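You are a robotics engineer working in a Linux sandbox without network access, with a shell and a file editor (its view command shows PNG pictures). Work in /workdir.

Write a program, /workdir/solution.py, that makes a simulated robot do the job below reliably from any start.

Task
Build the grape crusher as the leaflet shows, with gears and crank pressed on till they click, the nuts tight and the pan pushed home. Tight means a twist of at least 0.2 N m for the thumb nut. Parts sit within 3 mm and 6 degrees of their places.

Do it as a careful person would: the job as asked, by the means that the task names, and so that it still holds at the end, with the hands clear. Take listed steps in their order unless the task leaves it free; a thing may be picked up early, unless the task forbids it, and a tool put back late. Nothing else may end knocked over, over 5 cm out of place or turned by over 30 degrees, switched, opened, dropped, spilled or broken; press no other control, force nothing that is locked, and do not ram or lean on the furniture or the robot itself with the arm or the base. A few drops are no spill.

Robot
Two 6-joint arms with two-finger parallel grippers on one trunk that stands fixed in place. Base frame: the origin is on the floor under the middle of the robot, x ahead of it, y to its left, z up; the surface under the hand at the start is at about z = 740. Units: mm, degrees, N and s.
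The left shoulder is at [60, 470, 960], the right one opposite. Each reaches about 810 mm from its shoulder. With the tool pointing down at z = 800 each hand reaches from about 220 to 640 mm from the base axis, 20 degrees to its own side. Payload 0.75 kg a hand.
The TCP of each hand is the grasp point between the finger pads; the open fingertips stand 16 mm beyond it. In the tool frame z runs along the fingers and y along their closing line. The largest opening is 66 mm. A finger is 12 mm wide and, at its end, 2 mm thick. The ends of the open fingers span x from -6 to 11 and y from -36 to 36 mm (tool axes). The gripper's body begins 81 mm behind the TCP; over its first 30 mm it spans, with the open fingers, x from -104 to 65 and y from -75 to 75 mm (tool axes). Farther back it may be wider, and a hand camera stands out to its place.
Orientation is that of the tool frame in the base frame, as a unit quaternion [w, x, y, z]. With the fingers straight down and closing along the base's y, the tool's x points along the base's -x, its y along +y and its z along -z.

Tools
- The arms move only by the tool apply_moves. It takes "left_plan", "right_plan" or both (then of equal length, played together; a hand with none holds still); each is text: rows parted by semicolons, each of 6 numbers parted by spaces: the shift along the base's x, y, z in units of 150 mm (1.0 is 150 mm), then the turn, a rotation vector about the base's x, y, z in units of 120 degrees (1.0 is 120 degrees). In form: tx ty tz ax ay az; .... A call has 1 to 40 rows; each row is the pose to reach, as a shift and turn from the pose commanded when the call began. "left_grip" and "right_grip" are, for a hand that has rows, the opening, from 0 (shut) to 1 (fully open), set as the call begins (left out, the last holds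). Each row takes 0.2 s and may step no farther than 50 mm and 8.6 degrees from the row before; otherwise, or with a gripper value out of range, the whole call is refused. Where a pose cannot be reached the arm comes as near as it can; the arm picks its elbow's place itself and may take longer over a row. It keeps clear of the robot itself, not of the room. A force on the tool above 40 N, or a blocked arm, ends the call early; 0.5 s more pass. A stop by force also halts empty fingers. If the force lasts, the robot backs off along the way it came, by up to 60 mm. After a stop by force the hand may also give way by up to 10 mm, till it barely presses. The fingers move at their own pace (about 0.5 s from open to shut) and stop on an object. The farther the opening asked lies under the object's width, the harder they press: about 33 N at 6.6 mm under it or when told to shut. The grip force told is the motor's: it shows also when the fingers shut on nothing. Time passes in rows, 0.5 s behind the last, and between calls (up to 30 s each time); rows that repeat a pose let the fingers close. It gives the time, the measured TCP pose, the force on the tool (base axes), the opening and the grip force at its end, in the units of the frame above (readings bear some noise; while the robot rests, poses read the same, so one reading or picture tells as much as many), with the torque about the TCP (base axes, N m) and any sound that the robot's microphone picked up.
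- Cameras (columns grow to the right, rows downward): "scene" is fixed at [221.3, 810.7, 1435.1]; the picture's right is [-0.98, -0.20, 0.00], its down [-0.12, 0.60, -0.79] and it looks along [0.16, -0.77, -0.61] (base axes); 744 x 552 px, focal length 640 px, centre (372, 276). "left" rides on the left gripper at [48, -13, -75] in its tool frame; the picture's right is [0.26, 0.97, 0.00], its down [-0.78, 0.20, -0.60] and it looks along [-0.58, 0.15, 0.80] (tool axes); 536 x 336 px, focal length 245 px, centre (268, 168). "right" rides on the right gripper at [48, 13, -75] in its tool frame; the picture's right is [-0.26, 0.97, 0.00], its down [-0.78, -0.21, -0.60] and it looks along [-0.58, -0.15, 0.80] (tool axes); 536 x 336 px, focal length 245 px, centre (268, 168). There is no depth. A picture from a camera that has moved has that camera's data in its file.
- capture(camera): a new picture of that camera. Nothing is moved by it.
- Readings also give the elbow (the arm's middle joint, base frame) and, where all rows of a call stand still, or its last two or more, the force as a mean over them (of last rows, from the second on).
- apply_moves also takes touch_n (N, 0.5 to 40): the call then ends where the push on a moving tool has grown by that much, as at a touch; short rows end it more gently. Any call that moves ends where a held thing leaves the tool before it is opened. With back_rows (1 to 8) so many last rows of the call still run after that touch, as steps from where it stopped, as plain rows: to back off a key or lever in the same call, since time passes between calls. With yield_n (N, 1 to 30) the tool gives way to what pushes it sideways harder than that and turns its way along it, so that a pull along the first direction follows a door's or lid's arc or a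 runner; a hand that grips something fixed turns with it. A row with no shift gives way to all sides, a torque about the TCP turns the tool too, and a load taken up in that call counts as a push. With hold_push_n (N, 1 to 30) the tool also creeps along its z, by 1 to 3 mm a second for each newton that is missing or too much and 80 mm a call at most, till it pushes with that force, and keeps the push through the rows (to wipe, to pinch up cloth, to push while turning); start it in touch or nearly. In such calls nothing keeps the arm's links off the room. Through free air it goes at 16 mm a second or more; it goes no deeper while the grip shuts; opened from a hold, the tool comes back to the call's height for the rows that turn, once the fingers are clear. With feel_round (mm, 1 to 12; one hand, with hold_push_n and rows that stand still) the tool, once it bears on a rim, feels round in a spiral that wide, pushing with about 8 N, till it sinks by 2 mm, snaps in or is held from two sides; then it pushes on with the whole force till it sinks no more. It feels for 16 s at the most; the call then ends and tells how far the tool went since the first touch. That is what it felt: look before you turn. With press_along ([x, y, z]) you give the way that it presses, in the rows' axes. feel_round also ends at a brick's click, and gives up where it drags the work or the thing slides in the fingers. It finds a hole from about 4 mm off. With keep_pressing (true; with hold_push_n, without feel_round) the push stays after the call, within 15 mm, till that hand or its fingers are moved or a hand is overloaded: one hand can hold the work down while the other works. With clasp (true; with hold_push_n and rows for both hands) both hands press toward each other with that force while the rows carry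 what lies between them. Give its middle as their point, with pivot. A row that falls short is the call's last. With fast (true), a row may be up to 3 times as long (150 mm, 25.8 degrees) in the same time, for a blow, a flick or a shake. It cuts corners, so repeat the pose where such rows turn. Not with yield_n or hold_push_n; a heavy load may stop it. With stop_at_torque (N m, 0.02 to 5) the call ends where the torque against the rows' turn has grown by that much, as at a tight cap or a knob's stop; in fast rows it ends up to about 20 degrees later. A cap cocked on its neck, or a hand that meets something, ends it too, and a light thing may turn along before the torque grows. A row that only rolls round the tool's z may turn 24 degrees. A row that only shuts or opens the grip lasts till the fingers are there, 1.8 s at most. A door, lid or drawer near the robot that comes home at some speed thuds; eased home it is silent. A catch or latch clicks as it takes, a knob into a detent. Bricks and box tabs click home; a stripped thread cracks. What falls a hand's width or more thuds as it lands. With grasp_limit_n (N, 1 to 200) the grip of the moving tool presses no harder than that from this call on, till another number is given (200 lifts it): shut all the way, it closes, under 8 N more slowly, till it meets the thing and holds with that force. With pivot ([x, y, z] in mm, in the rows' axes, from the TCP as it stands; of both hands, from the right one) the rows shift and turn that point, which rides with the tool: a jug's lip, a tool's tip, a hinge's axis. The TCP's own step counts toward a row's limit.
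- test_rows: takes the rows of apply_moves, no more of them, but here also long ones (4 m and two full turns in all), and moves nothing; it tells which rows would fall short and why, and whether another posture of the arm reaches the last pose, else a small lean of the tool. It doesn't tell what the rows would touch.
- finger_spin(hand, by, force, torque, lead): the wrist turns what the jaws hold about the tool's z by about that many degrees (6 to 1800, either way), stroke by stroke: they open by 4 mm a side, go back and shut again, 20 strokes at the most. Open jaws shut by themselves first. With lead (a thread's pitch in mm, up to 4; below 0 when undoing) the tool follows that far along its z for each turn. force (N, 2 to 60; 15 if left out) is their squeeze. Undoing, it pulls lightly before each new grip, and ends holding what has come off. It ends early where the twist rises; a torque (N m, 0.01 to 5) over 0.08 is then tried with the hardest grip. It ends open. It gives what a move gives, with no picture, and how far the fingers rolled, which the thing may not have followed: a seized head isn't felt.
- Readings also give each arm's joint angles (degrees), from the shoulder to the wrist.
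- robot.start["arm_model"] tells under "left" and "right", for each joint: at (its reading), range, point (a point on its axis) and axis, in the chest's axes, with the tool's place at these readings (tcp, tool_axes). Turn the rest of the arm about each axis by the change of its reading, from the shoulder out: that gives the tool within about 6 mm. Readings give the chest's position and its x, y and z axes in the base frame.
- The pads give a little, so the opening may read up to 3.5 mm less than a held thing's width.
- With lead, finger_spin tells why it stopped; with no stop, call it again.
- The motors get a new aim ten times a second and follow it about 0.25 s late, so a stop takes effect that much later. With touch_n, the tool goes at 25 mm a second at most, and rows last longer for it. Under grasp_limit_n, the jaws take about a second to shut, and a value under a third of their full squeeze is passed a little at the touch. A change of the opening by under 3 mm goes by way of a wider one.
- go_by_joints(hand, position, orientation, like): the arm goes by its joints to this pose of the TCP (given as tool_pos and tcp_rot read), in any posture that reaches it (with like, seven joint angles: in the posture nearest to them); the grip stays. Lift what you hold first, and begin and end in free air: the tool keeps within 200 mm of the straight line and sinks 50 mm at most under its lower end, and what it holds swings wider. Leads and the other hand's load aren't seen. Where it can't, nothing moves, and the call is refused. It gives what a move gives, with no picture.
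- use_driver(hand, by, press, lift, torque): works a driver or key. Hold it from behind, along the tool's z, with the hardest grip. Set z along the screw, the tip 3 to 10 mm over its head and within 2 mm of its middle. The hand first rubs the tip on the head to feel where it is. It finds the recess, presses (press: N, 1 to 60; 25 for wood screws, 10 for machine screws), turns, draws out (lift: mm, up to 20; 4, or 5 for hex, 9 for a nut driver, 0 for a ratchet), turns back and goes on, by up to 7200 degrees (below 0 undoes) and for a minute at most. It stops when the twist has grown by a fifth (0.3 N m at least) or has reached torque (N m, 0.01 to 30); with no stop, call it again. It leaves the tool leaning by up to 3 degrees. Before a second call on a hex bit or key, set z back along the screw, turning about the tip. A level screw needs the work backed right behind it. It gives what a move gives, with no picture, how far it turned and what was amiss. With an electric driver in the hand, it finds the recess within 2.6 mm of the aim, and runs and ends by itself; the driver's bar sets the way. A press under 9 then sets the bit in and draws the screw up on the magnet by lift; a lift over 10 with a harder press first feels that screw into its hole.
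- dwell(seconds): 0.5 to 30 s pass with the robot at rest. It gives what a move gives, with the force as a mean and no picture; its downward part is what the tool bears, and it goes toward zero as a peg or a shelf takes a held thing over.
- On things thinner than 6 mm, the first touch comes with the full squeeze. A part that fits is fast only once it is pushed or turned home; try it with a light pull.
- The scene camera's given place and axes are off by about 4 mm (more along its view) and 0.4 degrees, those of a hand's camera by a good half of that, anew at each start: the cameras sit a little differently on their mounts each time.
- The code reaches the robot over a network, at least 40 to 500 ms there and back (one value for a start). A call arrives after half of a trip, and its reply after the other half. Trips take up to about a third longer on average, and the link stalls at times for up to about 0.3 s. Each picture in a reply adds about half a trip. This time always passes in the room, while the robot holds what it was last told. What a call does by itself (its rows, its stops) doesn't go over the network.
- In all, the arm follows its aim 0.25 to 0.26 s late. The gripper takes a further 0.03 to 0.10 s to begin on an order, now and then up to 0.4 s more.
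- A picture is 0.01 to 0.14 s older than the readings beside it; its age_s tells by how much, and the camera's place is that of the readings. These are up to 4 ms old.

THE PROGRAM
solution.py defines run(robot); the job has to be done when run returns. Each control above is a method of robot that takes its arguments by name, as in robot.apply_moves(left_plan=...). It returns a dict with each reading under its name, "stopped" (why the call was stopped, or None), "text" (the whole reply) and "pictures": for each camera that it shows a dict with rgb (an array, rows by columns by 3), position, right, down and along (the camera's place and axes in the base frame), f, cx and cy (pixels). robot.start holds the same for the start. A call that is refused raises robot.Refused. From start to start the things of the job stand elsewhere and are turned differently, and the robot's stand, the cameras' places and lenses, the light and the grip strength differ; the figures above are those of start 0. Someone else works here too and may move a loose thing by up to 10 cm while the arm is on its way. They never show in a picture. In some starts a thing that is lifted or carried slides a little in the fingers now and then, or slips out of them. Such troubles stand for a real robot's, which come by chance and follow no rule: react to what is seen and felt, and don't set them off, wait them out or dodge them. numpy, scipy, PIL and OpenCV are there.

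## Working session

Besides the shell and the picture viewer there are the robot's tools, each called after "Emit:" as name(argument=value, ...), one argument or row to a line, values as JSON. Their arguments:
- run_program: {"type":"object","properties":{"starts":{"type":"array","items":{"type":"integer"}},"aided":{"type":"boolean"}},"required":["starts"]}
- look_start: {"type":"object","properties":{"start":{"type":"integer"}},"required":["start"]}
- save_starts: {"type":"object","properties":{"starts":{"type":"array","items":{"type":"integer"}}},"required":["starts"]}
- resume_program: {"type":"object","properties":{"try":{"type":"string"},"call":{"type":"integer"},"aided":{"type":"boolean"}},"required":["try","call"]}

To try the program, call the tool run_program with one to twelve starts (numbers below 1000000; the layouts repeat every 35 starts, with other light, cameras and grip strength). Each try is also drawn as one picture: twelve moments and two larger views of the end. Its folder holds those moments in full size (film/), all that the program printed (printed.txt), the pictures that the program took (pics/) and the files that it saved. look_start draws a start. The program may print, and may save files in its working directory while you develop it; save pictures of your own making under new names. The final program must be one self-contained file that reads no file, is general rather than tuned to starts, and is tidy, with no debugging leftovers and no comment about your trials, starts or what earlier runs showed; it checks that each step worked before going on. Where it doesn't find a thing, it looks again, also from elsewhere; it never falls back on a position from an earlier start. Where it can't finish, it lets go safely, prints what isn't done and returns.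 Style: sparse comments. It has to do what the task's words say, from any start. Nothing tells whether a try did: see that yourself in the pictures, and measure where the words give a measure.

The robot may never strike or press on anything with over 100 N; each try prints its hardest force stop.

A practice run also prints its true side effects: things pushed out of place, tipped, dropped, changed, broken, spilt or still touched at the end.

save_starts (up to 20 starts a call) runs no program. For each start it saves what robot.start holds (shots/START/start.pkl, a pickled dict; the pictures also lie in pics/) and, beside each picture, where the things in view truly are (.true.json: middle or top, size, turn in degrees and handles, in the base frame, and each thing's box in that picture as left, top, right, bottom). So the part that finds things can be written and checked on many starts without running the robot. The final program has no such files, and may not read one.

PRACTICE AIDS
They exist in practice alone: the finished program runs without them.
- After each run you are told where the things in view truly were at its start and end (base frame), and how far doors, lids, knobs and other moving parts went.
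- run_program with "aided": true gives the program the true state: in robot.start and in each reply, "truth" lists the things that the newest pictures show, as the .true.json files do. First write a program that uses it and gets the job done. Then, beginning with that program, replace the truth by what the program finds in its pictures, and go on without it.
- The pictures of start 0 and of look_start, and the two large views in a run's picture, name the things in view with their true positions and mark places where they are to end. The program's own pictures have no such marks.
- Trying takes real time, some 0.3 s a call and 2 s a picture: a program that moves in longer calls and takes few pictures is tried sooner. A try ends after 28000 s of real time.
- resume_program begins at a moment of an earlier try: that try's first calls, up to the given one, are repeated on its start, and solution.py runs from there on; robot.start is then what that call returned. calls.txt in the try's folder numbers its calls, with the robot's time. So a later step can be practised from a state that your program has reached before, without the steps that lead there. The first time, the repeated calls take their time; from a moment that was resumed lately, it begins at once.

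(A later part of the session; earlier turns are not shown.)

```bash
cd /workdir && cat src/a_geom.py src/b_models.py src/c_kin.py
```

```text
"""Builds the grape crusher with two arms, guided by edge models of its parts in the hand cameras."""
import itertools
import math

import cv2
import numpy as np
from scipy.spatial import ConvexHull
from scipy.spatial.transform import Rotation

TABLE, BOARD = 740.0, 751.0
X, Y, Z = np.eye(3)


class Trouble(Exception):
    """A step did not work."""


# ---------------------------------------------------------------- geometry (mm, degrees)

def unit(v):
    v = np.asarray(v, float)
    return v / np.maximum(np.linalg.norm(v, axis=-1, keepdims=True), 1e-12)


def norm(v):
    return float(np.linalg.norm(v))


def angle(a, b):
    return math.degrees(math.acos(np.clip(unit(a) @ unit(b), -1, 1)))


def rot(axis, deg):
    x, y, z = axis
    c, s = math.cos(math.radians(deg)), math.sin(math.radians(deg))
    d = 1 - c
    return np.array([[c + x * x * d, x * y * d - z * s, x * z * d + y * s],
                     [x * y * d + z * s, c + y * y * d, y * z * d - x * s],
                     [x * z * d - y * s, y * z * d + x * s, c + z * z * d]])


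def rmat(v):
    return rot(unit(v), norm(v))


def rvec(R):
    return np.degrees(Rotation.from_matrix(R).as_rotvec())


def onto(a, b):
    """The least rotation that takes direction a to b."""
    axis = np.cross(a, b)
    if norm(axis) < 1e-9:
        axis = np.cross(a, X if abs(a[0]) < 0.9 else Y)
    return rot(unit(axis), angle(a, b))


def pose(R=None, p=(0, 0, 0)):
    T = np.eye(4)
    if R is not None:
        T[:3, :3] = R
    T[:3, 3] = p
    return T


def at(*p):
    return pose(None, p)


def inv(T):
    return pose(T[:3, :3].T, -T[:3, :3].T @ T[:3, 3])


def put(T, P):
    return np.asarray(P, float) @ T[:3, :3].T + T[:3, 3]


def shifted(T, d):
    return pose(T[:3, :3], T[:3, 3] + d)


def moved(T, d):
    """T turned by d[:3] about its own origin and shifted by d[3:], in base axes."""
    return pose(rmat(d[:3]) @ T[:3, :3], T[:3, 3] + d[3:])


def gap(T, T0):
    return np.r_[rvec(T[:3, :3] @ T0[:3, :3].T), T[:3, 3] - T0[:3, 3]]


def about(point, R):
    return pose(R, point - R @ point)


def spread(turn, shift, R=np.eye(3)):
    """A pose covariance from standard deviations about and along the axes of R."""
    B = np.kron(np.eye(2), R)
    return B @ np.diag(np.r_[np.ones(3) * turn, np.ones(3) * shift] ** 2) @ B.T


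def box(x0, x1, y0, y1, z0, z1):
    return np.array([[x, y, z] for x in (x0, x1) for y in (y0, y1) for z in (z0, z1)], float)


def prism(outline, axis, a0, a1):
    return np.array([np.insert(np.array(q, float), axis, a) for q in outline for a in (a0, a1)])


def ring(axis, c, r, n=24):
    a = np.arange(n) * 2 * np.pi / n
    P = np.zeros((n, 3))
    P[:, (axis + 1) % 3], P[:, (axis + 2) % 3] = r * np.cos(a), r * np.sin(a)
    return P + c


def cyl(axis, c, r, a0, a1, n=24):
    e = np.eye(3)[axis]
    return np.vstack([ring(axis, c + a0 * e, r, n), ring(axis, c + a1 * e, r, n)])


class Shape:
    """A union of convex solids with sample points along its edges; marks are outlines drawn on a face."""

    def __init__(self, solids, step, marks=()):
        self.solids = solids
        self.V = np.vstack(list(solids) + [m for m, _ in marks])
        planes, edges, base = [], [], 0
        for k, S in enumerate(solids):
            hull = ConvexHull(S)
            eq = hull.equations
            planes.append(eq[np.unique(np.round(eq, 4) + 0.0, axis=0, return_index=True)[1]])
            for i, tri in enumerate(hull.simplices):
                for j, o in enumerate(hull.neighbors[i]):
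                    if o > i and eq[i, :3] @ eq[o, :3] < 0.9995:
                        a, b = np.delete(tri, j) + base
                        edges.append((a, b, eq[i, :3], eq[o, :3], k))
            base += len(S)
        for M, n in marks:
            edges += [(base + i, base + (i + 1) % len(M), n, n, -1) for i in range(len(M))]
            base += len(M)
        self.first = np.cumsum([0] + [len(p) for p in planes[:-1]])
        self.planes = np.vstack(planes)
        rows = []
        for a, b, n1, n2, k in edges:
            length = norm(self.V[a] - self.V[b])
            m = max(1, round(length / step))
            rows += [(a, b, (i + 0.5) / m, k, length / m, *n1, *n2) for i in range(m)]
        rows = np.array(rows)
        a, b, t = rows[:, 0].astype(int), rows[:, 1].astype(int), rows[:, 2:3]
        P, n1, n2 = self.V[a] * (1 - t) + self.V[b] * t, rows[:, 5:8], rows[:, 8:11]
        cos = (n1 * n2).sum(1, keepdims=True)
        out = [self.depth(P + 0.1 * d) > 0 for d in (unit(n1 * cos - n2) + 0.3 * n1, unit(n2 * cos - n1) + 0.3 * n2, n1 + n2)]
        mark, convex, hollow = rows[:, 3] < 0, out[0] & out[1] & out[2], (out[0] ^ out[1]) & ~out[2]
        self.a, self.b, self.t = a, b, t
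        self.P, self.T, self.n1, self.n2, self.length = P, unit(self.V[b] - self.V[a]), n1, n2, rows[:, 4]
        self.round, self.hollow = (cos[:, 0] > 0.85) & ~mark, hollow & ~mark
        self.keep(mark | convex | hollow)
        self.dots = np.vstack([self.V, self.P])
        self.low, self.high = self.V.min(0), self.V.max(0)
        self.mid = (self.low + self.high) / 2
        self.radius = np.linalg.norm(self.V - self.mid, axis=1).max()

    def keep(self, which):
        for name in ('a', 'b', 't', 'P', 'T', 'n1', 'n2', 'length', 'round', 'hollow'):
            setattr(self, name, getattr(self, name)[which])

    def depth(self, P):
        """Roughly the distance of each point from the shape, below zero inside."""
        return np.maximum.reduceat(P @ self.planes[:, :3].T + self.planes[:, 3], self.first, axis=1).min(1)

    def hides(self, eye, P, grow=-0.05):
        d0 = self.planes[:, :3] @ eye + self.planes[:, 3] - grow
        rate = (P - eye) @ self.planes[:, :3].T
        rate[np.abs(rate) < 1e-9] = -1e-9
        t = -d0 / rate
        enter = np.maximum.reduceat(np.where(rate < 0, t, 0.0), self.first, axis=1)
        leave = np.minimum.reduceat(np.where(rate > 0, t, 1.0), self.first, axis=1)
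        return (enter < leave).any(1)

    def seen(self, eye):
        """Indices of the edge samples in sight from eye, and which of them lie on an outline."""
        f1, f2 = (((eye - self.P) * n).sum(1) > 0 for n in (self.n1, self.n2))
        i = np.flatnonzero(np.where(self.round, f1 ^ f2, f1 | f2))
        i = i[~self.hides(eye, self.P[i])]
        return i, (f1 ^ f2)[i] & ~self.hollow[i]


def apart(a, A, b, B, enough):
    """Roughly the gap between two placed shapes, if it is less than enough."""
    C = inv(B) @ A
    middle = put(C, a.mid)
    if norm(middle - np.clip(middle, b.low, b.high)) > a.radius + enough:
        return enough
    for shape, P in ((b, put(C, a.dots)), (a, put(inv(C), b.dots))):
        P = P[((P > shape.low - enough) & (P < shape.high + enough)).all(1)]
        if len(P):
            enough = min(enough, shape.depth(P).min())
    return enough


# ---------------------------------------------------------------- shapes (x away from the robot, y to its left, as built in)

def frame_shape():
    S = [box(-92, 66, -100, 100, 0, 9), box(44, 56, -92, 92, 9, 87), box(-56, -44, -92, 92, 57, 87)]
    for s in (-1, 1):
        for t in (-1, 1):
            S.append(prism([(t * 92, 87), (t * 31.5, 87), (t * 31.5, 112.5), (t * 32.7, 115), (t * 92, 115)], 0, s * 44, s * 56))
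            S.append(cyl(2, np.array([s * 50, t * 80, 0]), 2.8, 115, 142, 16))
        S.append(prism([(-10.5, 87), (10.5, 87), (10.5, 112.5), (9.3, 115), (-9.3, 115), (-10.5, 112.5)], 0, s * 44, s * 56))
        S.append(prism([(-56, s * 92), (-56, s * 47.5), (-53, s * 45.5), (-44, s * 45.5), (-44, s * 92)], 2, 9, 57))
        S += [box(-44, 44, s * 92, s * 84, 9, 115), box(-44, 44, s * 45.5, s * 51, 9, 57)]
    return Shape(S, 4)


def finger_shape():
    blade = [(x, y, 16) for x in (8.36, -1.54) for y in (-0.12, 1.17)]
    blade += [(21.75, 5.87, -54), (-26.95, 7, -54), (18.98, 23.89, -36.52), (-19.61, 23.89, -36.52), (21.75, 24.83, -54), (-26.95, 24.83, -54)]
    return Shape([np.array(blade), cyl(1, np.array([18.8, 0, -49.7]), 8.3, 6.2, 26, 18), box(-18, 19.2, 7.3, 25.7, -81, -54)], 2)


def roller_board_shape():
    S = [box(-119.7, 179.5, -227.3, 31.7, 0, 10.5)]
    for x, y in itertools.product((-50, 50), (0, -70)):
        S.append(box(x - 4, x + 4, y - 14, y + 14, 10.5, 30))
        S += [prism([(y + t * 14, 30), (y + t * 5.6, 30), (y + t * 5.6, 36), (y + t * 7.8, 40.7), (y + t * 14, 40.7)], 0, x - 4, x + 4) for t in (-1, 1)]
    for y in (-136.1, -200.1):
        S += [box(50.3, 61.7, y - 10.8, y + 10.8, 10.5, 69.5), cyl(0, np.array([0, y, 56.3]), 3.3, 30.5, 50.3, 12)]
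    return Shape(S, 4)


def hopper_board_shape():
    return Shape([box(-76, 223.3, -41.7, 217.5, 0, 10.5), box(23.6, 35.3, -10.8, 10.8, 10.5, 95), cyl(0, Z * 82, 3.3, 2, 23.6, 12)], 4)


def leaflet_shape():
    shape = Shape([prism([(0, 4), (150, 264), (190, 4)], 1, -211, 211)], 8)
    shape.keep(shape.P[:, 0] < shape.P[:, 2] * 0.577)
    return shape


def pan_shape():
    S = [box(-48, 48, -42.4, 42.4, -21.6, -19.6), box(-73.6, -49.8, -8, 8, -7, 7)]
    for s in (-1, 1):
        S += [box(s * 47.8, s * 49.8, -40.4, 40.4, -21.6, 21.6), box(-45.8, 45.8, s * 42.4, s * 44.4, -21.6, 21.6)]
        S += [prism(np.array([(49.8, 40.4), (48.6, 43.2), (45.8, 44.4), (45.8, 42.4), (47.8, 40.4)]) * [s, t], 2, -21.6, 21.6) for t in (-1, 1)]
    return Shape(S, 3)


def hopper_shape():
    S, rims = [], ((38.6, 33.1, 1.7), (44.8, 42, 47.8))
    for s in (-1, 1):
        S += [box(s * 38.6, s * 57, -90.2, 90.2, 0, 1.7), box(-38.6, 38.6, s * 33.1, s * 90.2, 0, 1.7)]
        S.append(np.array([(s * (x + d), t * (y + d), z) for x, y, z in rims for d in (0, 1.7) for t in (-1, 1)]))
        S.append(np.array([(t * (x + d), s * (y + d), z) for x, y, z in rims for d in (0, 1.7) for t in (-1, 1)]))
    return Shape(S, 3, [(ring(2, np.array([x, y, 1.7]), 3.7, 12), Z) for x, y in STUDS])


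def block_shape():
    S = [box(-9, 9, -10, 10, -8.3, -0.9)]
    for s in (-1, 1):
        S.append(prism([(s * 10, -0.9), (s * 5.4, -0.9), (s * 5.4, 4.8), (s * 10, 8.3)], 0, -9, 9))
        S += [box(t * 9, t * 6.4, s * 10, s * 13.9, -8.3, 8.3) for t in (-1, 1)]
    return Shape(S, 1.5)


def roller_shape(tip, radius):
    o = np.zeros(3)
    return Shape([cyl(0, o, 19.6, -39.6, 39.6, 32), cyl(0, o, 5, -60.3, 60, 16), cyl(0, o, radius, -tip, -60.3, 16)], 3)


def bar_shape():
    holes = [(ring(2, np.array([0, y, z]), 3.6, 12), n) for y in (-80, 80) for z, n in ((9, Z), (0.5, -Z))]
    shape = Shape([box(-7, 7, -90, 90, 0.5, 9)] + [box(-5.4, 5.4, s * 11.4, s * 30.7, -9, 0.5) for s in (-1, 1)], 3, holes)
    shape.length[np.abs(shape.P[:, 1]) > 75] *= 2.5
    return shape


def gear_shape(bore):
    tooth = prism([(16.8, 2.9), (21, 1.7), (23.4, 0.8), (23.4, -0.8), (21, -1.7), (16.8, -2.9)], 0, -5.35, 5.35)
    S = [cyl(0, np.zeros(3), 17.8, -5.35, 5.35)] + [tooth @ rot(X, 30 * k).T for k in range(12)]
    return Shape(S, 2.5, [(ring(0, s * 5.35 * X, bore, 16), s * X) for s in (-1, 1)])


def crank_shape():
    knob = np.vstack([cyl(0, Z * -46.3, 8.7, -30.2, -8.8, 16), cyl(0, Z * -46.3, 7, -35.2, -2.8, 16)])
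    S = [cyl(0, np.zeros(3), 10.6, -9.2, 9.2), box(-2.8, 4.8, -6.6, 6.6, -51.2, 0), knob]
    return Shape(S, 2, [(ring(0, s * 9.2 * X, 6, 16), s * X) for s in (-1, 1)])


def nut_shape():
    o = np.zeros(3)
    return Shape([cyl(2, o, 12.9, -3, 8), cyl(2, o, 6.5, -8, -3, 16)], 2, [(ring(2, s * 8 * Z, 3, 12), s * Z) for s in (-1, 1)])


STUDS = list(itertools.product((50, -50), (80, -80)))
FRAME, FINGER, LEAFLET = frame_shape(), finger_shape(), leaflet_shape()
FIXTURES = {'frame': FRAME, 'roller board': roller_board_shape(), 'hopper board': hopper_board_shape()}
SHAPES = {'pan': pan_shape(), 'hopper': hopper_shape(), 'block': block_shape(), 'bar': bar_shape(), 'nut': nut_shape(),
          'short roller': roller_shape(70.3, 4.1), 'long roller': roller_shape(90.5, 4.8),
          'yellow gear': gear_shape(5), 'red gear': gear_shape(5.9), 'crank': crank_shape()}


# ---------------------------------------------------------------- the arms' geometry

SIDE = {'left': -1, 'right': 1}
RANGE = np.array([[-100, -90, 24, -145, 10, -168], [110, 67, 168, 145, 119, 168.0]])
DOWN = np.diag([-1.0, 1.0, -1.0])
UPPER, FORE, HAND = np.array([59.6, 0, 299.9]), 300.0, 199.7


def shoulder(h):
    return np.array([60, -470 * SIDE[h], 960.0])


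def chain(h, q):
    """The tool's pose, and each joint's axis and a point on it."""
    s = SIDE[h]
    A = rot(Z, s * q[0]) @ rot(Y, q[1])
    B = A @ rot(Y, q[2])
    C = B @ rot(Z, s * q[3])
    R = C @ rot(Y, q[4]) @ rot(Z, s * q[5])
    base = shoulder(h)
    elbow = base + A @ UPPER
    wrist = elbow + B[:, 2] * FORE
    axes = np.array([s * Z, A[:, 1], A[:, 1], s * B[:, 2], C[:, 1], s * R[:, 2]])
    return pose(R, wrist + R[:, 2] * HAND), axes, np.array([base, base, elbow, wrist, wrist, wrist])


def fk(h, q):
    return chain(h, q)[0]


def jacobian(h, q):
    T, axes, points = chain(h, q)
    return np.hstack([axes, np.cross(axes, T[:3, 3] - points) * math.pi / 180]).T


def ik(h, T):
    """The joint angles for the poses T with the elbow up and the wrist unflipped; NaN where they are out of reach."""
    s, R = SIDE[h], T[..., :3, :3]
    x, y, z = np.moveaxis(T[..., :3, 3] - R[..., 2] * HAND - shoulder(h), -1, 0)
    upper, kink = norm(UPPER), math.atan2(UPPER[0], UPPER[2])
    d = np.sqrt(x * x + y * y + z * z)
    d = np.where((d > 130) & (d < upper + FORE - 0.3), d, np.nan)
    q0 = np.arctan2(y, x)
    q1 = np.arctan2(np.hypot(x, y), z) - np.arccos((upper ** 2 + d * d - FORE ** 2) / (2 * upper * d)) - kink
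    q2 = math.pi + kink - np.arccos((upper ** 2 + FORE ** 2 - d * d) / (2 * upper * FORE))
    c0, s0, c, n = (f(a)[..., None] for a in (q0, q1 + q2) for f in (np.cos, np.sin))
    out, side = c0 * R[..., 0, :] + s0 * R[..., 1, :], c0 * R[..., 1, :] - s0 * R[..., 0, :]
    up, along = c * out - n * R[..., 2, :], n * out + c * R[..., 2, :]
    q3, q4, q5 = np.arctan2(side[..., 2], up[..., 2]), np.arccos(np.clip(along[..., 2], -1, 1)), np.arctan2(along[..., 1], -along[..., 0])
    return np.degrees(np.stack([s * q0, q1, q2, s * q3, q4, s * q5], -1))


def strain(q):
    """How awkward a posture is: 0 well inside the joints' working range, infinite outside it."""
    room = np.minimum(q - RANGE[0], RANGE[1] - q)
    cost = (np.maximum(1 - room / [20, 15, 25, 60, 20, 25], 0) ** 2).sum(-1)
    return np.where((room > 0).all(-1), cost, np.inf)


def leverage(h, q):
    """Each joint's share of the arm's weight, about 1 with the arm stretched out level."""
    T, axes, points = chain(h, q)
    masses = [(1, (points[1] + points[2]) / 2, 0.8), (2, (points[2] + points[3]) / 2, 0.9), (4, T[:3, 3] - T[:3, 2] * 120, 0.9)]
    torque = np.zeros(6)
    for last, p, m in masses:
        torque[:last + 1] += m * (np.cross(p - points, -Z) * axes).sum(1)[:last + 1]
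    return torque / [1, 1200, 500, 72, 72, 1]
```

```bash
cd /workdir && cat src/d_view.py src/e_calib.py
```

```text
# ---------------------------------------------------------------- pictures

class View:
    """A picture with its camera's pose (camera to base)."""

    def __init__(self, pic):
        self.rgb = np.asarray(pic['rgb'])
        self.f, self.c = pic['f'], np.array([pic['cx'] - 0.5, pic['cy'] - 0.5])
        U, _, Vt = np.linalg.svd(np.array([pic['right'], pic['down'], pic['along']], float).T)
        self.T = pose(U @ Vt, pic['position'])
        self.h, self.w = self.rgb.shape[:2]
        self.free = np.ones((self.h, self.w), bool)
        self.beside = self.free
        self.fingers = []
        self.img = cv2.GaussianBlur(self.rgb.astype(np.float32), (0, 0), 0.6)
        self.maps = {}

    @property
    def eye(self):
        return self.T[:3, 3]

    def pixel(self, Q):
        return Q[..., :2] / np.maximum(Q[..., 2:], 1.0) * self.f + self.c

    def project(self, P):
        return self.pixel(put(inv(self.T), P))

    def rays(self, uv):
        uv = (np.asarray(uv, float) - self.c) / self.f
        return np.concatenate([uv, np.ones_like(uv[..., :1])], -1) @ self.T[:3, :3].T

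    def on_plane(self, uv, z):
        d = self.rays(uv)
        return self.eye + d * ((z - self.eye[2]) / d[..., 2:])

    def clear(self, uv, mask=None):
        u, v = np.rint(uv[..., 0]).astype(int), np.rint(uv[..., 1]).astype(int)
        inside = (u >= 3) & (u < self.w - 3) & (v >= 3) & (v < self.h - 3)
        return inside & (self.free if mask is None else mask)[np.clip(v, 0, self.h - 1), np.clip(u, 0, self.w - 1)]

    def sample(self, uv, img=None):
        uv = uv.astype(np.float32)
        return cv2.remap(self.img if img is None else img, uv[..., 0], uv[..., 1], cv2.INTER_LINEAR, borderMode=cv2.BORDER_REPLICATE)

    def cover(self, things, grow=0):
        """The pixels that these (shape, pose) pairs cover."""
        mask = np.zeros((self.h, self.w), np.uint8)
        for shape, T in things:
            C = inv(self.T) @ T
            for S in shape.solids:
                Q = put(C, S)
                ahead = Q[:, 2] > 5
                if not ahead.any():
                    continue
                A, B = Q[ahead, None], Q[None, ~ahead]
                cut = A + (B - A) * (A[..., 2:] - 5) / (A[..., 2:] - B[..., 2:])
                uv = np.clip(self.pixel(np.vstack([Q[ahead], cut.reshape(-1, 3)])), -3e4, 3e4)
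                cv2.fillConvexPoly(mask, cv2.convexHull(np.rint(uv * 8).astype(np.int32)), 1, shift=3)
        return (cv2.dilate(mask, disc(grow)) if grow else mask) > 0

    def set_fingers(self, tool, width):
        self.fingers = [(FINGER, tool @ L) for L in jaws(width)]
        mask = self.cover(self.fingers).astype(np.uint8)
        self.free = cv2.dilate(mask, disc(3)) == 0
        self.beside = self.free | (cv2.erode(mask, disc(3)) > 0)

    def place(self, T):
        change = T @ inv(self.T)
        self.T, self.fingers = T, [(s, change @ F) for s, F in self.fingers]

    def edge_power(self):
        """How surely each pixel lies on an edge, and twice the direction across it."""
        gx, gy = (cv2.Sobel(self.img, cv2.CV_32F, k, 1 - k, scale=0.2) for k in (1, 0))
        xx, yy, xy = (gx * gx).sum(2), (gy * gy).sum(2), (gx * gy).sum(2)
        size = np.sqrt((xx + yy) / (self.img.mean(2) / 200 + 0.15))
        return size ** 2 / (size ** 2 + 16.0 ** 2) * (size > 0.75 * cv2.dilate(size, disc(1))) * self.beside, np.arctan2(2 * xy, xx - yy)

    def edge_maps(self, blur):
        """For eight directions, how much more edge there is near each pixel than is usual around it."""
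        if blur not in self.maps:
            power, way = self.edge_power()
            maps = []
            for k in range(8):
                e = (power * np.maximum(np.cos(way - k * np.pi / 4), 0) ** 3).astype(np.float32)
                e = cv2.GaussianBlur(cv2.dilate(e, disc(blur)), (0, 0), 0.4 + 0.4 * blur)
                maps.append(e - 0.6 * cv2.GaussianBlur(e, (0, 0), 3 + 3 * blur))
            self.maps[blur] = np.array(maps)
        return self.maps[blur]


def disc(r):
    return cv2.getStructuringElement(cv2.MORPH_ELLIPSE, (2 * r + 1, 2 * r + 1))


def jaws(width):
    return [at(0, width / 2, 0), pose(np.diag([1, -1, 1.0]), [0, -width / 2, 0])]


def find_edges(view, uv, normal, reach, mask=None):
    """Along each normal, the offsets in pixels and the strengths of the three strongest steps in colour."""
    s = np.arange(-reach - 1.5, reach + 1.6, 0.5)
    line = uv[:, None] + normal[:, None] * s[:, None]
    side = normal[:, None, ::-1] * [1, -1]
    strip = sum(view.sample(line + side * k) for k in (-1.2, 0, 1.2)) / 3
    step = np.linalg.norm(strip[:, 3:] - strip[:, :-3], axis=2)
    step /= np.sqrt((strip[:, 3:] + strip[:, :-3]).mean(2) / 200 + 0.15)
    a, b, c = step[:, :-2], step[:, 1:-1], step[:, 2:]
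    where = (s[2:-3] + 0.25) + 0.25 * (a - c) / np.minimum(a - 2 * b + c, -1e-6)
    peak = (b > a) & (b >= c) & view.clear(line[:, 2:-3], mask)
    power = np.where(peak, b * b / (b * b + 14.0 ** 2) * (0.7 + 0.3 * np.minimum(b / 60, 1)), 0)
    best = np.argsort(-power, axis=1)[:, :3]
    return np.clip(np.take_along_axis(where, best, 1), -99, 99), np.take_along_axis(power, best, 1)


def nearest_edge(error, power, sigma):
    """Each sample's likely edge offset, and how far to trust it."""
    like = power ** 2 * np.exp(-0.5 * (error / sigma) ** 2)
    total = like.sum(1)
    return (like * error).sum(1) / (total + 1e-12), total / (total + 0.08)


class Sight:
    """The edge samples of a shape that a view shows."""

    def __init__(self, view, shape, T, others=(), near=False):
        self.view, self.shape = view, shape
        self.mask = view.beside if near else view.free
        i, outline = shape.seen(put(inv(T), view.eye))
        Q = put(inv(view.T) @ T, shape.P[i])
        ok = (Q[:, 2] > 8) & view.clear(view.pixel(Q), self.mask)
        self.whole = max(shape.length[i].sum(), 1e-6)
        for other, U in list(others) + (view.fingers if near else []):
            to, centre = put(T, shape.mid) - view.eye, put(U, other.mid) - view.eye
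            miss = centre - to * np.clip(centre @ to / (to @ to), 0, 1)
            if ok.any() and norm(miss) < shape.radius + other.radius:
                ok[ok] = ~other.hides(put(inv(U), view.eye), put(inv(U) @ T, shape.P[i[ok]]), 0.5 if other is FINGER else -0.6)
        self.i, self.outline = i[ok], outline[ok]
        self.share = shape.length[self.i].sum() / self.whole

    def lines(self, T):
        """Each sample's place in the camera's frame, its pixel, its normal and its length in pixels."""
        C = inv(self.view.T) @ T
        Q = put(C, self.shape.P[self.i])
        uv = self.view.pixel(Q)
        along = (self.view.pixel(Q + 0.1 * self.shape.T[self.i] @ C[:3, :3].T) - uv) * 10
        return Q, uv, unit(along)[:, ::-1] * [1, -1], np.linalg.norm(along, axis=1) * self.shape.length[self.i]

    def terms(self, T, sigma):
        """Normal equations for a change of pose, the share of the edges that are found, and their length in pixels."""
        if len(self.i) < 4:
            return np.zeros((6, 6)), np.zeros(6), 0.0, 0.0
        view = self.view
        Q, uv, n, size = self.lines(T)
        error, trust = nearest_edge(*find_edges(view, uv, n, max(3, round(2.5 * sigma)), self.mask), sigma)
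        a = (np.c_[n, -(n * Q[:, :2]).sum(1) / Q[:, 2]] * view.f / Q[:, 2:]) @ view.T[:3, :3].T
        J = np.hstack([np.cross(self.shape.P[self.i] @ T[:3, :3].T, a) * math.pi / 180, a])
        size = np.minimum(size, 14) * np.where(self.outline, 1, 0.6)
        w = trust * size / (8 * sigma ** 2)
        return J.T @ (J * w[:, None]), J.T @ (w * error), trust @ size / size.sum(), size.sum()

    def scores(self, T, shifts, blur):
        """How well these edges lie on the picture's after each shift in pixels."""
        if len(self.i) < 8:
            return np.zeros(len(shifts))
        _, uv, n, size = self.lines(T)
        size = np.minimum(size, 14) * np.where(self.outline, 1, 0.6)
        pick = np.searchsorted(np.cumsum(size), (np.arange(100) + 0.5) / 100 * size.sum())
        k = np.rint(np.arctan2(n[pick, 1], n[pick, 0]) * 8 / np.pi).astype(int) % 8
        u, v = (np.clip(np.rint(uv[pick, j, None] + shifts[:, j]).astype(int), 0, end - 1) for j, end in enumerate((self.view.w, self.view.h)))
        return self.view.edge_maps(blur)[k[:, None], v, u].mean(0)


def lattice(*axes):
    return np.stack(np.meshgrid(*axes, indexing='ij'), -1).reshape(-1, len(axes)).astype(float)


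def rank(shape, views, guesses, shifts, blur, others=(), near=False):
    """The guesses, each moved by the shift that suits all views best, the likeliest first."""
    middle = put(guesses[0], shape.mid)
    cloud = middle + lattice(*[np.linspace(-1, 1, 5) * shape.radius] * 2, [0, shape.radius / 3])
    before = [[(o, U) for o, U in others if o.hides(put(inv(U), v.eye), put(inv(U), cloud), -0.6).any()] for v in views]
    pixels = [v.project(middle + shifts) - v.project(middle) for v in views]
    found = []
    for T in guesses:
        sights = [Sight(v, shape, T, o, near) for v, o in zip(views, before)]
        score = sum(s.scores(T, uv, blur) * s.share for s, uv in zip(sights, pixels)) / (sum(s.share for s in sights) + 0.1)
        found.append((score.max(), shifted(T, shifts[score.argmax()])))
    return [T for _, T in sorted(found, key=lambda f: -f[0])]


class Fit:
    """A shape's pose fitted to the edges in some views, from a guess with covariance doubt."""

    def __init__(self, shape, views, T, doubt, sigmas=(3, 2, 1.4, 1, 0.8, 0.8), others=(), near=False, prior=None, slack=spread(0.12, 0.3)):
        prior = T if prior is None else prior
        loose, own = np.linalg.inv(doubt), slack
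        offsets = np.zeros((len(views), 6))
        for n, sigma in enumerate(sigmas):
            if n % 3 == 0:
                sights = [Sight(v, shape, T, others, near) for v in views]
            terms = [s.terms(moved(T, d), sigma) for s, d in zip(sights, offsets)]
            soft = [np.linalg.inv(np.eye(6) + t[0] @ own) for t in terms]
            pulls = [t[1] + t[0] @ d for t, d in zip(terms, offsets)]
            self.info = sum(S @ t[0] for S, t in zip(soft, terms))
            pull = sum(S @ g for S, g in zip(soft, pulls))
            step = np.linalg.solve(self.info + loose, pull + loose @ gap(prior, T))
            offsets = np.array([own @ S @ (g - t[0] @ step) for S, g, t in zip(soft, pulls, terms)])
            self.pull = pull - self.info @ step
            T = moved(T, step)
        self.T, self.doubt = T, np.linalg.inv(self.info + loose)
        self.size = sum(t[3] for t in terms)
        self.support = sum(t[2] * t[3] for t in terms) / max(self.size, 1e-6)
        self.share = max(s.share for s in sights)
        self.sights = sights
        d = gap(T, prior)
        self.strain = d @ loose @ d


# ---------------------------------------------------------------- where the hands and cameras truly are

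def nominal_mount(h):
    s = SIDE[h]
    along = unit([-0.577, -0.1527 * s, 0.8024])
    right = unit(np.cross(along, Z))
    return pose(np.array([right, np.cross(along, right), along]).T, [47.75, 12.7 * s, -75.3])


class Calibration:
    """Joint offsets, sag, bases and camera mounts, and the fixtures' places, fitted to all that was seen."""

    ARM = np.r_[1.5, 1.5, 1.5, 3, 3, 3, 0.7, 0.7, 0.7, 0.7, 0.1, 0.1, 0.1, 2.5, 2.5, 2.5, 0.2, 0.2, 0.2, 1.5, 1.5, 2.5]
    AT = {'left': 0, 'right': 22, 'frame': 44, 'roller board': 47, 'hopper board': 50}

    def __init__(self):
        self.sigma = np.r_[self.ARM, self.ARM, 30, 30, 4, np.tile([2.5, 2.5, 0.8], 2)]
        self.x = np.zeros(len(self.sigma))
        self.cov = np.diag(self.sigma ** 2)
        self.base = {h: nominal_mount(h) for h in SIDE}
        self.seen = []

    def offsets(self, h, q, x):
        a = x[self.AT[h]:]
        return a[:6] + np.r_[0, a[6:10], 0] * leverage(h, q)

    def stand(self, h, x):
        d = x[self.AT[h] + 10:self.AT[h] + 16]
        return shifted(about(shoulder(h), rmat(d[:3])), d[3:])

    def tool(self, h, q, x=None):
        x = self.x if x is None else x
        return self.stand(h, x) @ fk(h, q + self.offsets(h, q, x))

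    def roughly(self, h, T):
        return ik(h, inv(self.stand(h, self.x)) @ T) - self.x[self.AT[h]:self.AT[h] + 6]

    def joints(self, h, T):
        """The readings at which the tool truly is at T."""
        q = ik(h, inv(self.stand(h, self.x)) @ T)
        if not np.isfinite(q).all():
            raise Trouble('a pose is out of reach')
        return q - self.offsets(h, q - self.offsets(h, q, self.x), self.x)

    def mount(self, h, x=None):
        d = (self.x if x is None else x)[self.AT[h] + 16:self.AT[h] + 22]
        return self.base[h] @ pose(rmat(d[:3]), d[3:])

    def camera(self, h, q, x=None):
        return self.tool(h, q, x) @ self.mount(h, x)

    def fixture(self, name, x=None):
        d = (self.x if x is None else x)[self.AT[name]:]
        return moved(self.base[name], np.array([0, 0, d[2], d[0], d[1], 0]))

    def relative(self, camera, q, name, x):
        if name == 'fingers':
            return inv(self.mount(camera, x))
        return inv(self.camera(camera, q, x)) @ self.fixture(name, x)

    def slopes(self, camera, q, name, eye):
        """How the pose at which a camera at eye would find a thing changes with each unknown."""
        T = eye @ self.relative(camera, q, name, self.x)
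        J = np.zeros((6, len(self.x)))
        k = self.AT[camera]
        columns = list(range(k, k + 22))
        for j in columns[16:] if name == 'fingers' else columns + [self.AT[name] + i for i in range(3)]:
            x = self.x.copy()
            x[j] += 0.01
            J[:, j] = gap(eye @ self.relative(camera, q, name, x), T) / 0.01
        return T, J

    def expect(self, view, name):
        T, J = self.slopes(view.hand, view.q, name, view.T)
        return T, J @ self.cov @ J.T + spread(0.12, 0.3)

    def add(self, view, name, fit):
        """Takes in a fit of a fixture or the fingers. Each is linearised where it is added, and again by solve."""
        self.seen.append([view.hand, view.q, name, view.T, fit.T, fit.info, fit.pull, None])
        self.solve(1 if len(self.seen) > 12 else len(self.seen))

    def solve(self, latest):
        for _ in range(2):
            H, g = np.diag(self.sigma ** -2.0), np.zeros(len(self.x))
            for n, item in enumerate(self.seen):
                camera, q, name, eye, found, info, pull, _ = item
                if n >= len(self.seen) - latest:
                    T, J = self.slopes(camera, q, name, eye)
                    item[-1] = J.T @ info @ J, J.T @ (pull + info @ (gap(found, T) + J @ self.x))
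                H, g = H + item[-1][0], g + item[-1][1]
            self.cov = np.linalg.inv(H)
            self.x = self.cov @ g


def locate(view, shape, T, doubt, others=(), slack=spread(0.12, 0.3)):
    """Fits a shape whose place in the picture may be off by many pixels."""
    to = put(T, shape.mid) - view.eye
    lever = np.hstack([np.cross(np.eye(3), put(T, shape.mid) - T[:3, 3]).T * math.pi / 180, np.eye(3)])
    across = view.T[:3, :2].T @ lever
    wide = math.sqrt(np.linalg.eigvalsh(across @ doubt @ across.T)[-1]) * view.f / norm(to)
    roll = math.sqrt(unit(to) @ doubt[:3, :3] @ unit(to))
    if wide < 1.6 and roll < 0.8:
        return Fit(shape, [view], T, doubt, others=others, slack=slack)
    n = int(min(wide + 2, 25))
    sight, guesses, shifts = Sight(view, shape, T, others), [], lattice(*[np.arange(-n, n + 1) * 3] * 2)
    for a in np.arange(-round(roll), round(roll) + 1) * 2.5:
        U = about(view.eye, rot(unit(to), a)) @ T
        score = sight.scores(U, shifts, 3)
        ray = view.rays(view.project(put(T, shape.mid)) + shifts[score.argmax()])
        guesses.append((score.max(), about(view.eye, onto(to, ray)) @ U))
    guesses.sort(key=lambda g: -g[0])
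    fits = [Fit(shape, [view], U, doubt, (6, 5, 4, 3, 2.4, 2, 1.4, 1, 0.8), others, prior=T, slack=slack) for _, U in guesses[:3]]
    return max(fits, key=lambda f: f.support - 0.004 * f.strain)


def fit_fingers(view, cal, width):
    """Finds the camera's mount from the outlines of the open fingers."""
    T, doubt = cal.expect(view, 'fingers')
    pair = Shape([put(L, FINGER.solids[0]) for L in jaws(width)], 2)
    x, y, z = pair.P.T
    ridge = np.abs(y) - width / 2 > 0.3 * (16 - z)
    pair.keep((z > -30) & (x > 0) & ridge | (z > -50) & (x < 0) & ~ridge | (z > 15))
    fit = Fit(pair, [view], T, doubt, (10, 8, 6, 5, 4, 3, 2, 1.4, 1, 0.8, 0.8, 0.8), slack=spread(0.15, [0.2, 0.2, 0.9], view.T[:3, :3]))
    if fit.support > 0.45:
        cal.add(view, 'fingers', fit)
    return fit
```

```bash
cd /workdir && cat src/f_arm.py src/g_room.py
```

```text
# ---------------------------------------------------------------- moving an arm

class Link:
    """The robot's controls and its latest readings."""

    def __init__(self, robot):
        self.robot, self.last, self.arms, self.sounds = robot, robot.start, {}, ''

    def call(self, name, **options):
        reply = getattr(self.robot, name)(**options)
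        if 'left_tool_pos' in reply:
            self.last = reply
            for arm in self.arms.values():
                arm.read()
        return reply


class Arm:
    """One arm. Each joint rests within a band of friction round its command; the bands are learnt as it moves."""

    def __init__(self, link, h, cal):
        self.link, self.h, self.cal = link, h, cal
        self.held, self.inside, self.adrift = None, None, False
        self.read()
        self.aim, self.opening = self.q.copy(), 66.0
        self.lags = np.c_[np.zeros(6), [0, 1.8, 0.9, 0.2, 0.3, 0], np.ones(6)]
        self.vague = np.tile(np.diag([0.15, 0.4, 0.15]) ** 2, (6, 1, 1))
        self.dice = np.random.default_rng(0)

    def read(self):
        r, h = self.link.last, self.h
        w, x, y, z = r[h + '_tcp_rot']
        T = pose(Rotation.from_quat([x, y, z, w]).as_matrix(), r[h + '_tool_pos'])
        q = np.delete(np.array(r[h + '_joint angles'], float), 2)
        weight = np.repeat([1 / 0.04, 1 / 0.12], 3)
        J = jacobian(h, q) * weight[:, None]
        self.q = q + np.linalg.solve(J.T @ J + np.eye(6) / 0.08 ** 2, J.T @ (gap(T, fk(h, q)) * weight))
        self.force, self.torque = np.array(r[h + '_force']), np.array(r[h + '_wrist_torque'])
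        self.width = r[h + '_gripper_width']

    @property
    def T(self):
        return self.cal.tool(self.h, self.q)

    def joints(self, T):
        return self.cal.joints(self.h, T)

    def terms(self, q, way):
        lever = leverage(self.h, q)
        band = [0.35, 0.1, 0.15, 0.13, 0.13, 0.2] + np.abs(lever) * [0, 1, 0.4, 0, 0, 0]
        return np.c_[np.ones(6), lever, -band * way]

    def band(self, q):
        """The middle and the half width of the band, as reading minus command."""
        parts = self.terms(q, -1) * self.lags
        return parts[:, 0] + parts[:, 1], np.maximum(parts[:, 2], 0.02)

    def unsure(self, by):
        self.vague[:, 0, 0] += np.square(by)

    def set_posture(self, q):
        """Goes to these joint commands, whatever the wrist's posture is now."""
        T = fk(self.h, q)
        x, y, z, w = Rotation.from_matrix(T[:3, :3]).as_quat().tolist()
        self.link.call('go_by_joints', hand=self.h, position=T[:3, 3].tolist(), orientation=[w, x, y, z], like=np.insert(q, 2, 0).tolist())
        self.aim, self.adrift = q.copy(), False

    def send(self, aims, grip=None, free=True, **options):
        """Plays joint commands as rows; returns why it stopped early, or None."""
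        before = self.q
        if grip is not None:
            options[self.h + '_grip'], self.opening = float(np.clip(grip / 66, 0, 1)), grip
        rest = list(aims)
        while rest:
            start = fk(self.h, self.aim)
            rows = np.array(list(itertools.takewhile(lambda d: norm(d[:3]) < 160, (gap(fk(self.h, q), start) for q in rest[:40]))))
            options[self.h + '_plan'] = '; '.join(' '.join('%.6f' % v for v in np.r_[d[3:] / 150, d[:3] / 120]) for d in rows)
            reply = self.link.call('apply_moves', **options)
            self.aim, rest = rest[len(rows) - 1].copy(), rest[len(rows):]
            self.unsure(0.04 + 0.001 * min(norm(rows[-1, 3:]), 100) + (norm(rows[-1, :3]) > 1e-4) * np.array([0.05, 0.08, 0.15, 0.2, 0.2, 0.2]))
            if reply['stopped']:
                self.aim = self.q.copy()
                self.unsure(0.8)
                return reply['stopped']
            if 'out of reach' in reply['text']:
                self.set_posture(self.q)
                return 'out of reach'
        if free:
            self.learn(before, aims)
        return None

    def learn(self, before, aims):
        """Corrects the bands by where the joints came to rest."""
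        middle, half = self.band(self.q)
        q, way, last = before, np.zeros(6), aims[-1]
        for aim in aims:
            new = np.clip(q, aim + middle - half, aim + middle + half)
            dragged = np.abs(new - q) > 0.01
            q, way, last = new, np.where(dragged, np.sign(new - q), way), np.where(dragged, aim, last)
        went = self.q - before
        moving = np.abs(went) > 0.11
        way = np.where((way == 0) & moving, np.sign(went), way)
        for j, f in enumerate(self.terms(self.q, way)):
            surprise = self.q[j] - last[j] - f @ self.lags[j]
            if way[j] and (moving[j] or surprise * way[j] < 0):
                gain = self.vague[j] @ f / (f @ self.vague[j] @ f + 0.1 ** 2)
                self.lags[j] += gain * surprise
                self.vague[j] -= np.outer(gain, f @ self.vague[j])

    def rows(self, marks, step):
        """Cuts a path through joint commands into rows of at most step mm."""
        out, last = [], self.aim
        for q in marks:
            size = np.abs(q - last).max()
            probe = [fk(self.h, last + (q - last) * t) for t in np.linspace(0, 1, 2 + int(size / 15))]
            gaps = np.array([gap(a, b) for a, b in zip(probe[1:], probe)]) * (len(probe) - 1)
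            turn, shift = np.linalg.norm(gaps.reshape(-1, 2, 3), axis=2).max(0)
            n = max(1, math.ceil(max(shift / step, turn / 8, size / 14)))
            out += [last + (q - last) * (i + 1) / n for i in range(n)]
            last = q
        return out

    def follow(self, path, step=45.0, **options):
        """Moves the joints through the path, each command leading its joint across the band."""
        last, marks = self.q, []
        for n, q in enumerate(path):
            way, size = np.clip((q - last) / 0.05, -1, 1), np.abs(q - last).max()
            shares = ([0.4 / size] if n == 0 and size > 1 else []) + [1 - d / size for d in (2.5, 0.6) if n == len(path) - 1 and size > 2 * d]
            for share in shares + [1]:
                middle, half = self.band(last + (q - last) * share)
                marks.append(last + (q - last) * share - middle + half * way)
            last = q
        return self.send(self.rows(marks, step), **options)

    def line(self, T, pace=10.0, start=None):
        """The joints along the straight way to T."""
        start = self.T if start is None else start
        d = gap(T, start)
        n = max(1, math.ceil(max(norm(d[3:]) / pace, norm(d[:3]) / (pace / 2))))
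        path = [self.joints(moved(start, d * i / n)) for i in range(n + 1)]
        if np.abs(np.diff(path, axis=0)).max() > 60:
            raise Trouble('the wrist would have to flip')
        return path[1:]

    def shift(self, to, point=(0, 0, 0), along=Z, pace=3.0, start=None, **options):
        """Brings a point of the tool straight to a place by rows without a turn, which the arm follows best.

        Each row is the one that misses least over draws of the bands; a miss along one way counts less."""
        q = self.q if start is None else start
        first = self.cal.tool(self.h, q)
        origin, command, aim, aims = put(first, point), fk(self.h, self.aim), self.aim, []
        draws = self.lags + np.einsum('jab,njb->nja', np.linalg.cholesky(self.vague), self.dice.normal(size=(16, 6, 3)))
        low, high = ((self.terms(q, way) * draws).sum(2) for way in (1, -1))
        low, high, Q = np.minimum(low, q - aim + 0.03), np.maximum(high, q - aim - 0.03), np.tile(q, (16, 1))
        W = np.diag([0.3] * 3 + [1.0] * 3)
        W[3:, 3:] -= 0.65 * np.outer(along, along)
        n = max(1, math.ceil(norm(to - origin) / pace))
        for i in range(n):
            T, J, K = self.cal.tool(self.h, q), jacobian(self.h, q), np.linalg.inv(jacobian(self.h, aim))[:, 3:]
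            J[3:] += np.cross(J[:3].T, T[:3, :3] @ point).T * math.pi / 180
            need = np.r_[gap(first, T)[:3], origin + (to - origin) * (i + 1) / n - put(T, point)]
            best = need[3:]
            for size in (9, 4, 1.5, 0.6, 0.2):
                U = best + self.dice.normal(size=(300, 3)) * size * (np.arange(300) > 0)[:, None]
                A = (aim + U @ K.T)[:, None]
                miss = ((np.clip(Q, A + low, A + high) - q) @ J.T - need) @ W
                best = U[((miss ** 2).sum(2).mean(1) + 0.0005 * ((U - need[3:]) ** 2).sum(1)).argmin()]
            m = max(1, math.ceil(norm(best) / (pace + 2)))
            aims += [ik(self.h, shifted(command, best * (k + 1) / m)) for k in range(m)]
            command, aim = shifted(command, best), aims[-1]
            if not np.isfinite(aim).all():
                raise Trouble('a pose is out of reach')
            Q = np.clip(Q, aim + low, aim + high)
            q = Q.mean(0)
        self.meant = q
        return self.send(aims, **options)

    def settle(self, T, point, within, along, tries, askew=1.3):
        """Corrects in small steps till a point of the tool is where the pose T has it, less exactly along one way."""
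        for n in range(tries):
            miss, turned = put(T, point) - put(self.T, point), n == 0 and norm(gap(T, self.T)[:3]) > askew
            if norm(miss - 0.7 * along * (miss @ along)) < within and not turned:
                return
            if self.follow([self.joints(T)]) if turned else self.shift(put(T, point), point, along):
                return

    def grip(self, width, rows=1, **options):
        return self.send([self.aim] * rows, grip=width, free=False, **options)


# ---------------------------------------------------------------- the work place

def hand_shapes(h):
    blade = FINGER.solids[0].copy()
    blade[:4] = [(x, y, 16) for x in (9.5, -4) for y in (0, 2)]
    body = [box(-18, 18, -75, 75, -98, -73), box(-24, 24, -26, 26, -130, -98), box(-36, 36, -36, 36, -235, -125),
            prism([(-104, -88), (-62, -100), (-20, -115), (-20, -140), (-108, -122)], 1, -23, 23),
            put(nominal_mount(h), box(-9, 9, -9, 9, -19, -1))]
    return Shape([blade] + FINGER.solids[1:], 3), Shape(body, 7)


HANDS = {h: hand_shapes(h) for h in SIDE}
TRUNK = Shape([box(-300, 175, -610, 610, 740, 840)] + [cyl(2, shoulder(h) * [1, 1, 0], r, 840, z, 12) for h in SIDE for r, z in ((115, 860), (88, 1030))], 60)
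WALL = -645.0
PARKED = np.array([-12, -42, 130, 0, 85, 0.0])
ON_BOARDS = {'short roller': ('roller board', at(0, 0, 36)), 'long roller': ('roller board', at(0, -70, 36)),
             'yellow gear': ('roller board', at(42.5, -136.1, 55.3)), 'red gear': ('roller board', at(42.5, -200.1, 55.3)),
             'crank': ('hopper board', at(12.6, 0, 80.5))}


class Thing:
    """Something on the table; its pose is kept relative to a fixture if it has an anchor."""

    def __init__(self, cal, kind, shape, local, anchor=None, state='fixed'):
        self.cal, self.kind, self.shape, self.local, self.anchor, self.state = cal, kind, shape, local, anchor, state
        self.way, self.sure = 25 * Z, False

    @property
    def T(self):
        return self.cal.fixture(self.anchor) @ self.local if self.anchor else self.local

    def put_at(self, T, anchor=None):
        self.anchor, self.local = anchor, inv(self.cal.fixture(anchor)) @ T if anchor else T


def leaning(azimuth, tilt, roll):
    """The tool's axes when it points down, tilted toward an azimuth."""
    return rot(rot(Z, azimuth) @ -Y, tilt) @ rot(Z, azimuth + roll) @ DOWN


class Bench:
    """What stands where, and how the hands get about and look."""

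    def __init__(self, robot):
        self.link, self.cal, self.things, self.wall = Link(robot), Calibration(), [], -600.0
        self.lost_at = np.array([450, 0, TABLE])
        self.arms = self.link.arms = {h: Arm(self.link, h, self.cal) for h in SIDE}

    def add(self, kind, shape, local, anchor=None, state='fixed'):
        self.things.append(Thing(self.cal, kind, shape, local, anchor, state))
        return self.things[-1]

    def around(self, *skip):
        return [(t.shape, t.T) for t in self.things if t.state != 'held' and t not in skip]

    def ground(self, P):
        """The height of the table or the board under each point."""
        z = np.full(np.shape(P)[:-1], TABLE)
        for t in self.things:
            if t.kind.endswith('board'):
                Q = put(inv(t.T), P)[..., :2]
                z[((Q > t.shape.low[:2]) & (Q < t.shape.high[:2])).all(-1)] = TABLE + 10.5
        return z

    def gap_to(self, shape, T, others, enough):
        low = put(T, shape.V).min(0)
        enough = min(enough, low[2] - TABLE, low[1] - self.wall)
        for other, U in others + [(TRUNK, np.eye(4))] * bool(low[0] < 200):
            enough = apart(shape, T, other, U, enough)
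        return enough

    def room(self, h, T, width, others, enough=8.0):
        """The free space round a hand; its body needs more of it than its fingers."""
        finger, body = HANDS[h]
        enough = self.gap_to(body, T, others, enough + 4) - 4
        for L in jaws(width):
            enough = self.gap_to(finger, T @ L, others, enough)
        return enough

    def travel(self, arm, goal, opening=None):
        """Goes to a pose or to joint angles by a way that is clear of everything known."""
        for other in self.arms.values():
            if other is not arm and np.abs(other.q - PARKED).max() > 8:
                self.route(other, PARKED)
        self.route(arm, arm.joints(goal) if goal.ndim == 2 else goal, opening)

    def route(self, arm, goal, opening=None, also=()):
        def room(q):
            T = self.cal.tool(arm.h, q)
            free = self.room(arm.h, T, max(arm.width, opening or 0), others, 16) if chain(arm.h, q)[2][2, 1] > self.wall + 50 else -99
            return T[:3, 3], self.gap_to(arm.held.shape, T @ arm.hold, others, free) if arm.held else free

        def lifts(q):
            T, found = self.cal.tool(arm.h, q), [[]]
            home, back = unit((shoulder(arm.h) - T[:3, 3]) * [1, 1, 0]), -T[:3, 2]
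            for d in (60 * back, 50 * Z, 60 * Z + 50 * back, 120 * Z, 130 * Z + 50 * back, 210 * Z + 40 * back, 30 * Z - 45 * X, 90 * Z - 50 * X, 100 * Z + 60 * home):
                via = self.cal.roughly(arm.h, shifted(T, d))
                if np.isfinite(strain(via)) and np.abs(via - q).max() < 70:
                    found.append([via])
            return found

        def clear(a, b, wanted, slope):
            key = id(a), id(b), wanted
            if key not in known:
                n = 2 + int(np.abs(b - a).max() / 2.5)
                rooms = (room(a + (b - a) * (k + 1) / n) for k in sorted(range(n), key=lambda k: (k + 1) % 4))
                known[key] = all(free >= min(wanted, *(r - 1.5 + slope * norm(p - end) for end, r in ends)) for p, free in rooms)
            return known[key]

        if arm.adrift:
            arm.set_posture(arm.q)
        others, known = self.around() + list(also), {}
        ends, high = [room(arm.q), room(goal)], np.array([(arm.q[0] + goal[0]) / 2, -25, 95, 0, 80, (arm.q[5] + goal[5]) / 2])
        routes = [[arm.q] + a + middle + b + [goal] for a, b, middle in itertools.product(lifts(arm.q), lifts(goal), ([], [high]))]
        routes.sort(key=lambda r: np.abs(np.diff(r, axis=0) * [1, 1, 1, 0.5, 0.5, 0.3]).max(1).sum() + 3 * len(r))
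        for wanted, slope, step in ((15, 0.2, 30 if arm.held else 45), (12, 0.06, 20), (7, 0.02, 15)):
            for marks in routes:
                legs = list(zip(marks, marks[1:]))
                if all(clear(a, b, wanted, slope) for a, b in legs[-1:] + legs[:-1]):
                    stop = arm.follow(marks[1:], step, grip=opening)
                    if stop:
                        raise Trouble('the %s arm was stopped on its way: %s' % (arm.h, stop))
                    return
        raise Trouble('the %s arm finds no free way' % arm.h)

    # ------------------------------------------------------------ looking

    def view_of(self, arm, picture):
        view = View(picture)
        view.hand, view.q, view.T = arm.h, arm.q.copy(), self.cal.camera(arm.h, arm.q)
        view.set_fingers(arm.T, arm.width)
        return view

    def snap(self, arm, calibrate=True):
        view = self.view_of(arm, self.link.call('capture', camera=arm.h)['pictures'][arm.h])
        if calibrate and not arm.held:
            self.calibrate(view)
        return view

    def refresh(self, *views):
        for view in views:
            view.place(self.cal.camera(view.hand, view.q))

    def calibrate(self, view, names=tuple(FIXTURES)):
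        """Fits the fixtures that a view shows, and learns from them."""
        taken = False
        for thing in self.things:
            if thing.kind in names:
                self.refresh(view)
                T, doubt = self.cal.expect(view, thing.kind)
                others = self.around(thing)
                sight = Sight(view, thing.shape, T, others)
                if len(sight.i) > 40 and sight.lines(T)[3].sum() > 250:
                    fit = locate(view, thing.shape, T, doubt, others, spread(0.12, 0.3) if thing.kind == 'frame' else spread(0.4, 1.5))
                    if fit.support > 0.6 and fit.strain < 30:
                        self.cal.add(view, thing.kind, fit)
                        taken = True
        self.refresh(view)
        return taken

    def viewpoints(self, h, point, distance):
        """Tool poses that show a point over the fingertips, with their joints and what they cost."""
        x, y, _ = point - shoulder(h)
        outward = math.degrees(math.atan2(y, x))
        R = [leaning(outward + a, tilt, roll) for tilt in (0, 18, 34, 50) for a in ((-70, -35, 0, 35, 70) if tilt else (0,))
             for roll in range(-135, 181, 45)]
        spot = self.cal.mount(h)[:3, 3] + unit([-0.29, -0.06 * SIDE[h], 1]) * distance
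        T = np.array([pose(r, point - r @ spot) for r in R])
        q = self.cal.roughly(h, T)
        return T, q, strain(q) + np.abs((q - self.arms[h].q) * [1, 1, 1, 0.6, 0.6, 0.5]).max(1) / 90

    def look_at(self, point, distance, arms=None, unlike=(), skip=(), slope=55, size=12):
        """Takes a picture of a point, from another side than the views that it shall be unlike."""
        others, options = self.around(*skip), []
        rim = point + np.array([[0, 0, 0], [1, 0, 0], [-1, 0, 0], [0, 1, 0], [0, -1, 0]]) * size
        for arm in arms or self.arms.values():
            for T, q, cost in zip(*self.viewpoints(arm.h, point, distance)):
                if np.isfinite(cost):
                    eye = put(T, self.cal.mount(arm.h)[:3, 3])
                    cost += ((angle(point - eye, -Z) - 90 + slope) / 25) ** 2
                    cost += sum(3 * max(1 - angle(point - eye, point - v.eye) / 40, 0) for v in unlike)
                    options.append((cost, arm, T, eye))
        best = None
        for cost, arm, T, eye in sorted(options, key=lambda o: o[0]):
            if best and cost > best[0]:
                break
            if self.room(arm.h, T, 66, self.around(), 20) > 14:
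                cost += 4 * np.any([shape.hides(put(inv(U), eye), put(inv(U), rim)) for shape, U in others] or [[False]], 0).mean()
                if not best or cost < best[0]:
                    best = cost, arm, T
        if not best:
            raise Trouble('no hand can look at a place')
        _, arm, T = best
        self.travel(arm, T, None if arm.held else 66)
        return self.snap(arm)
```

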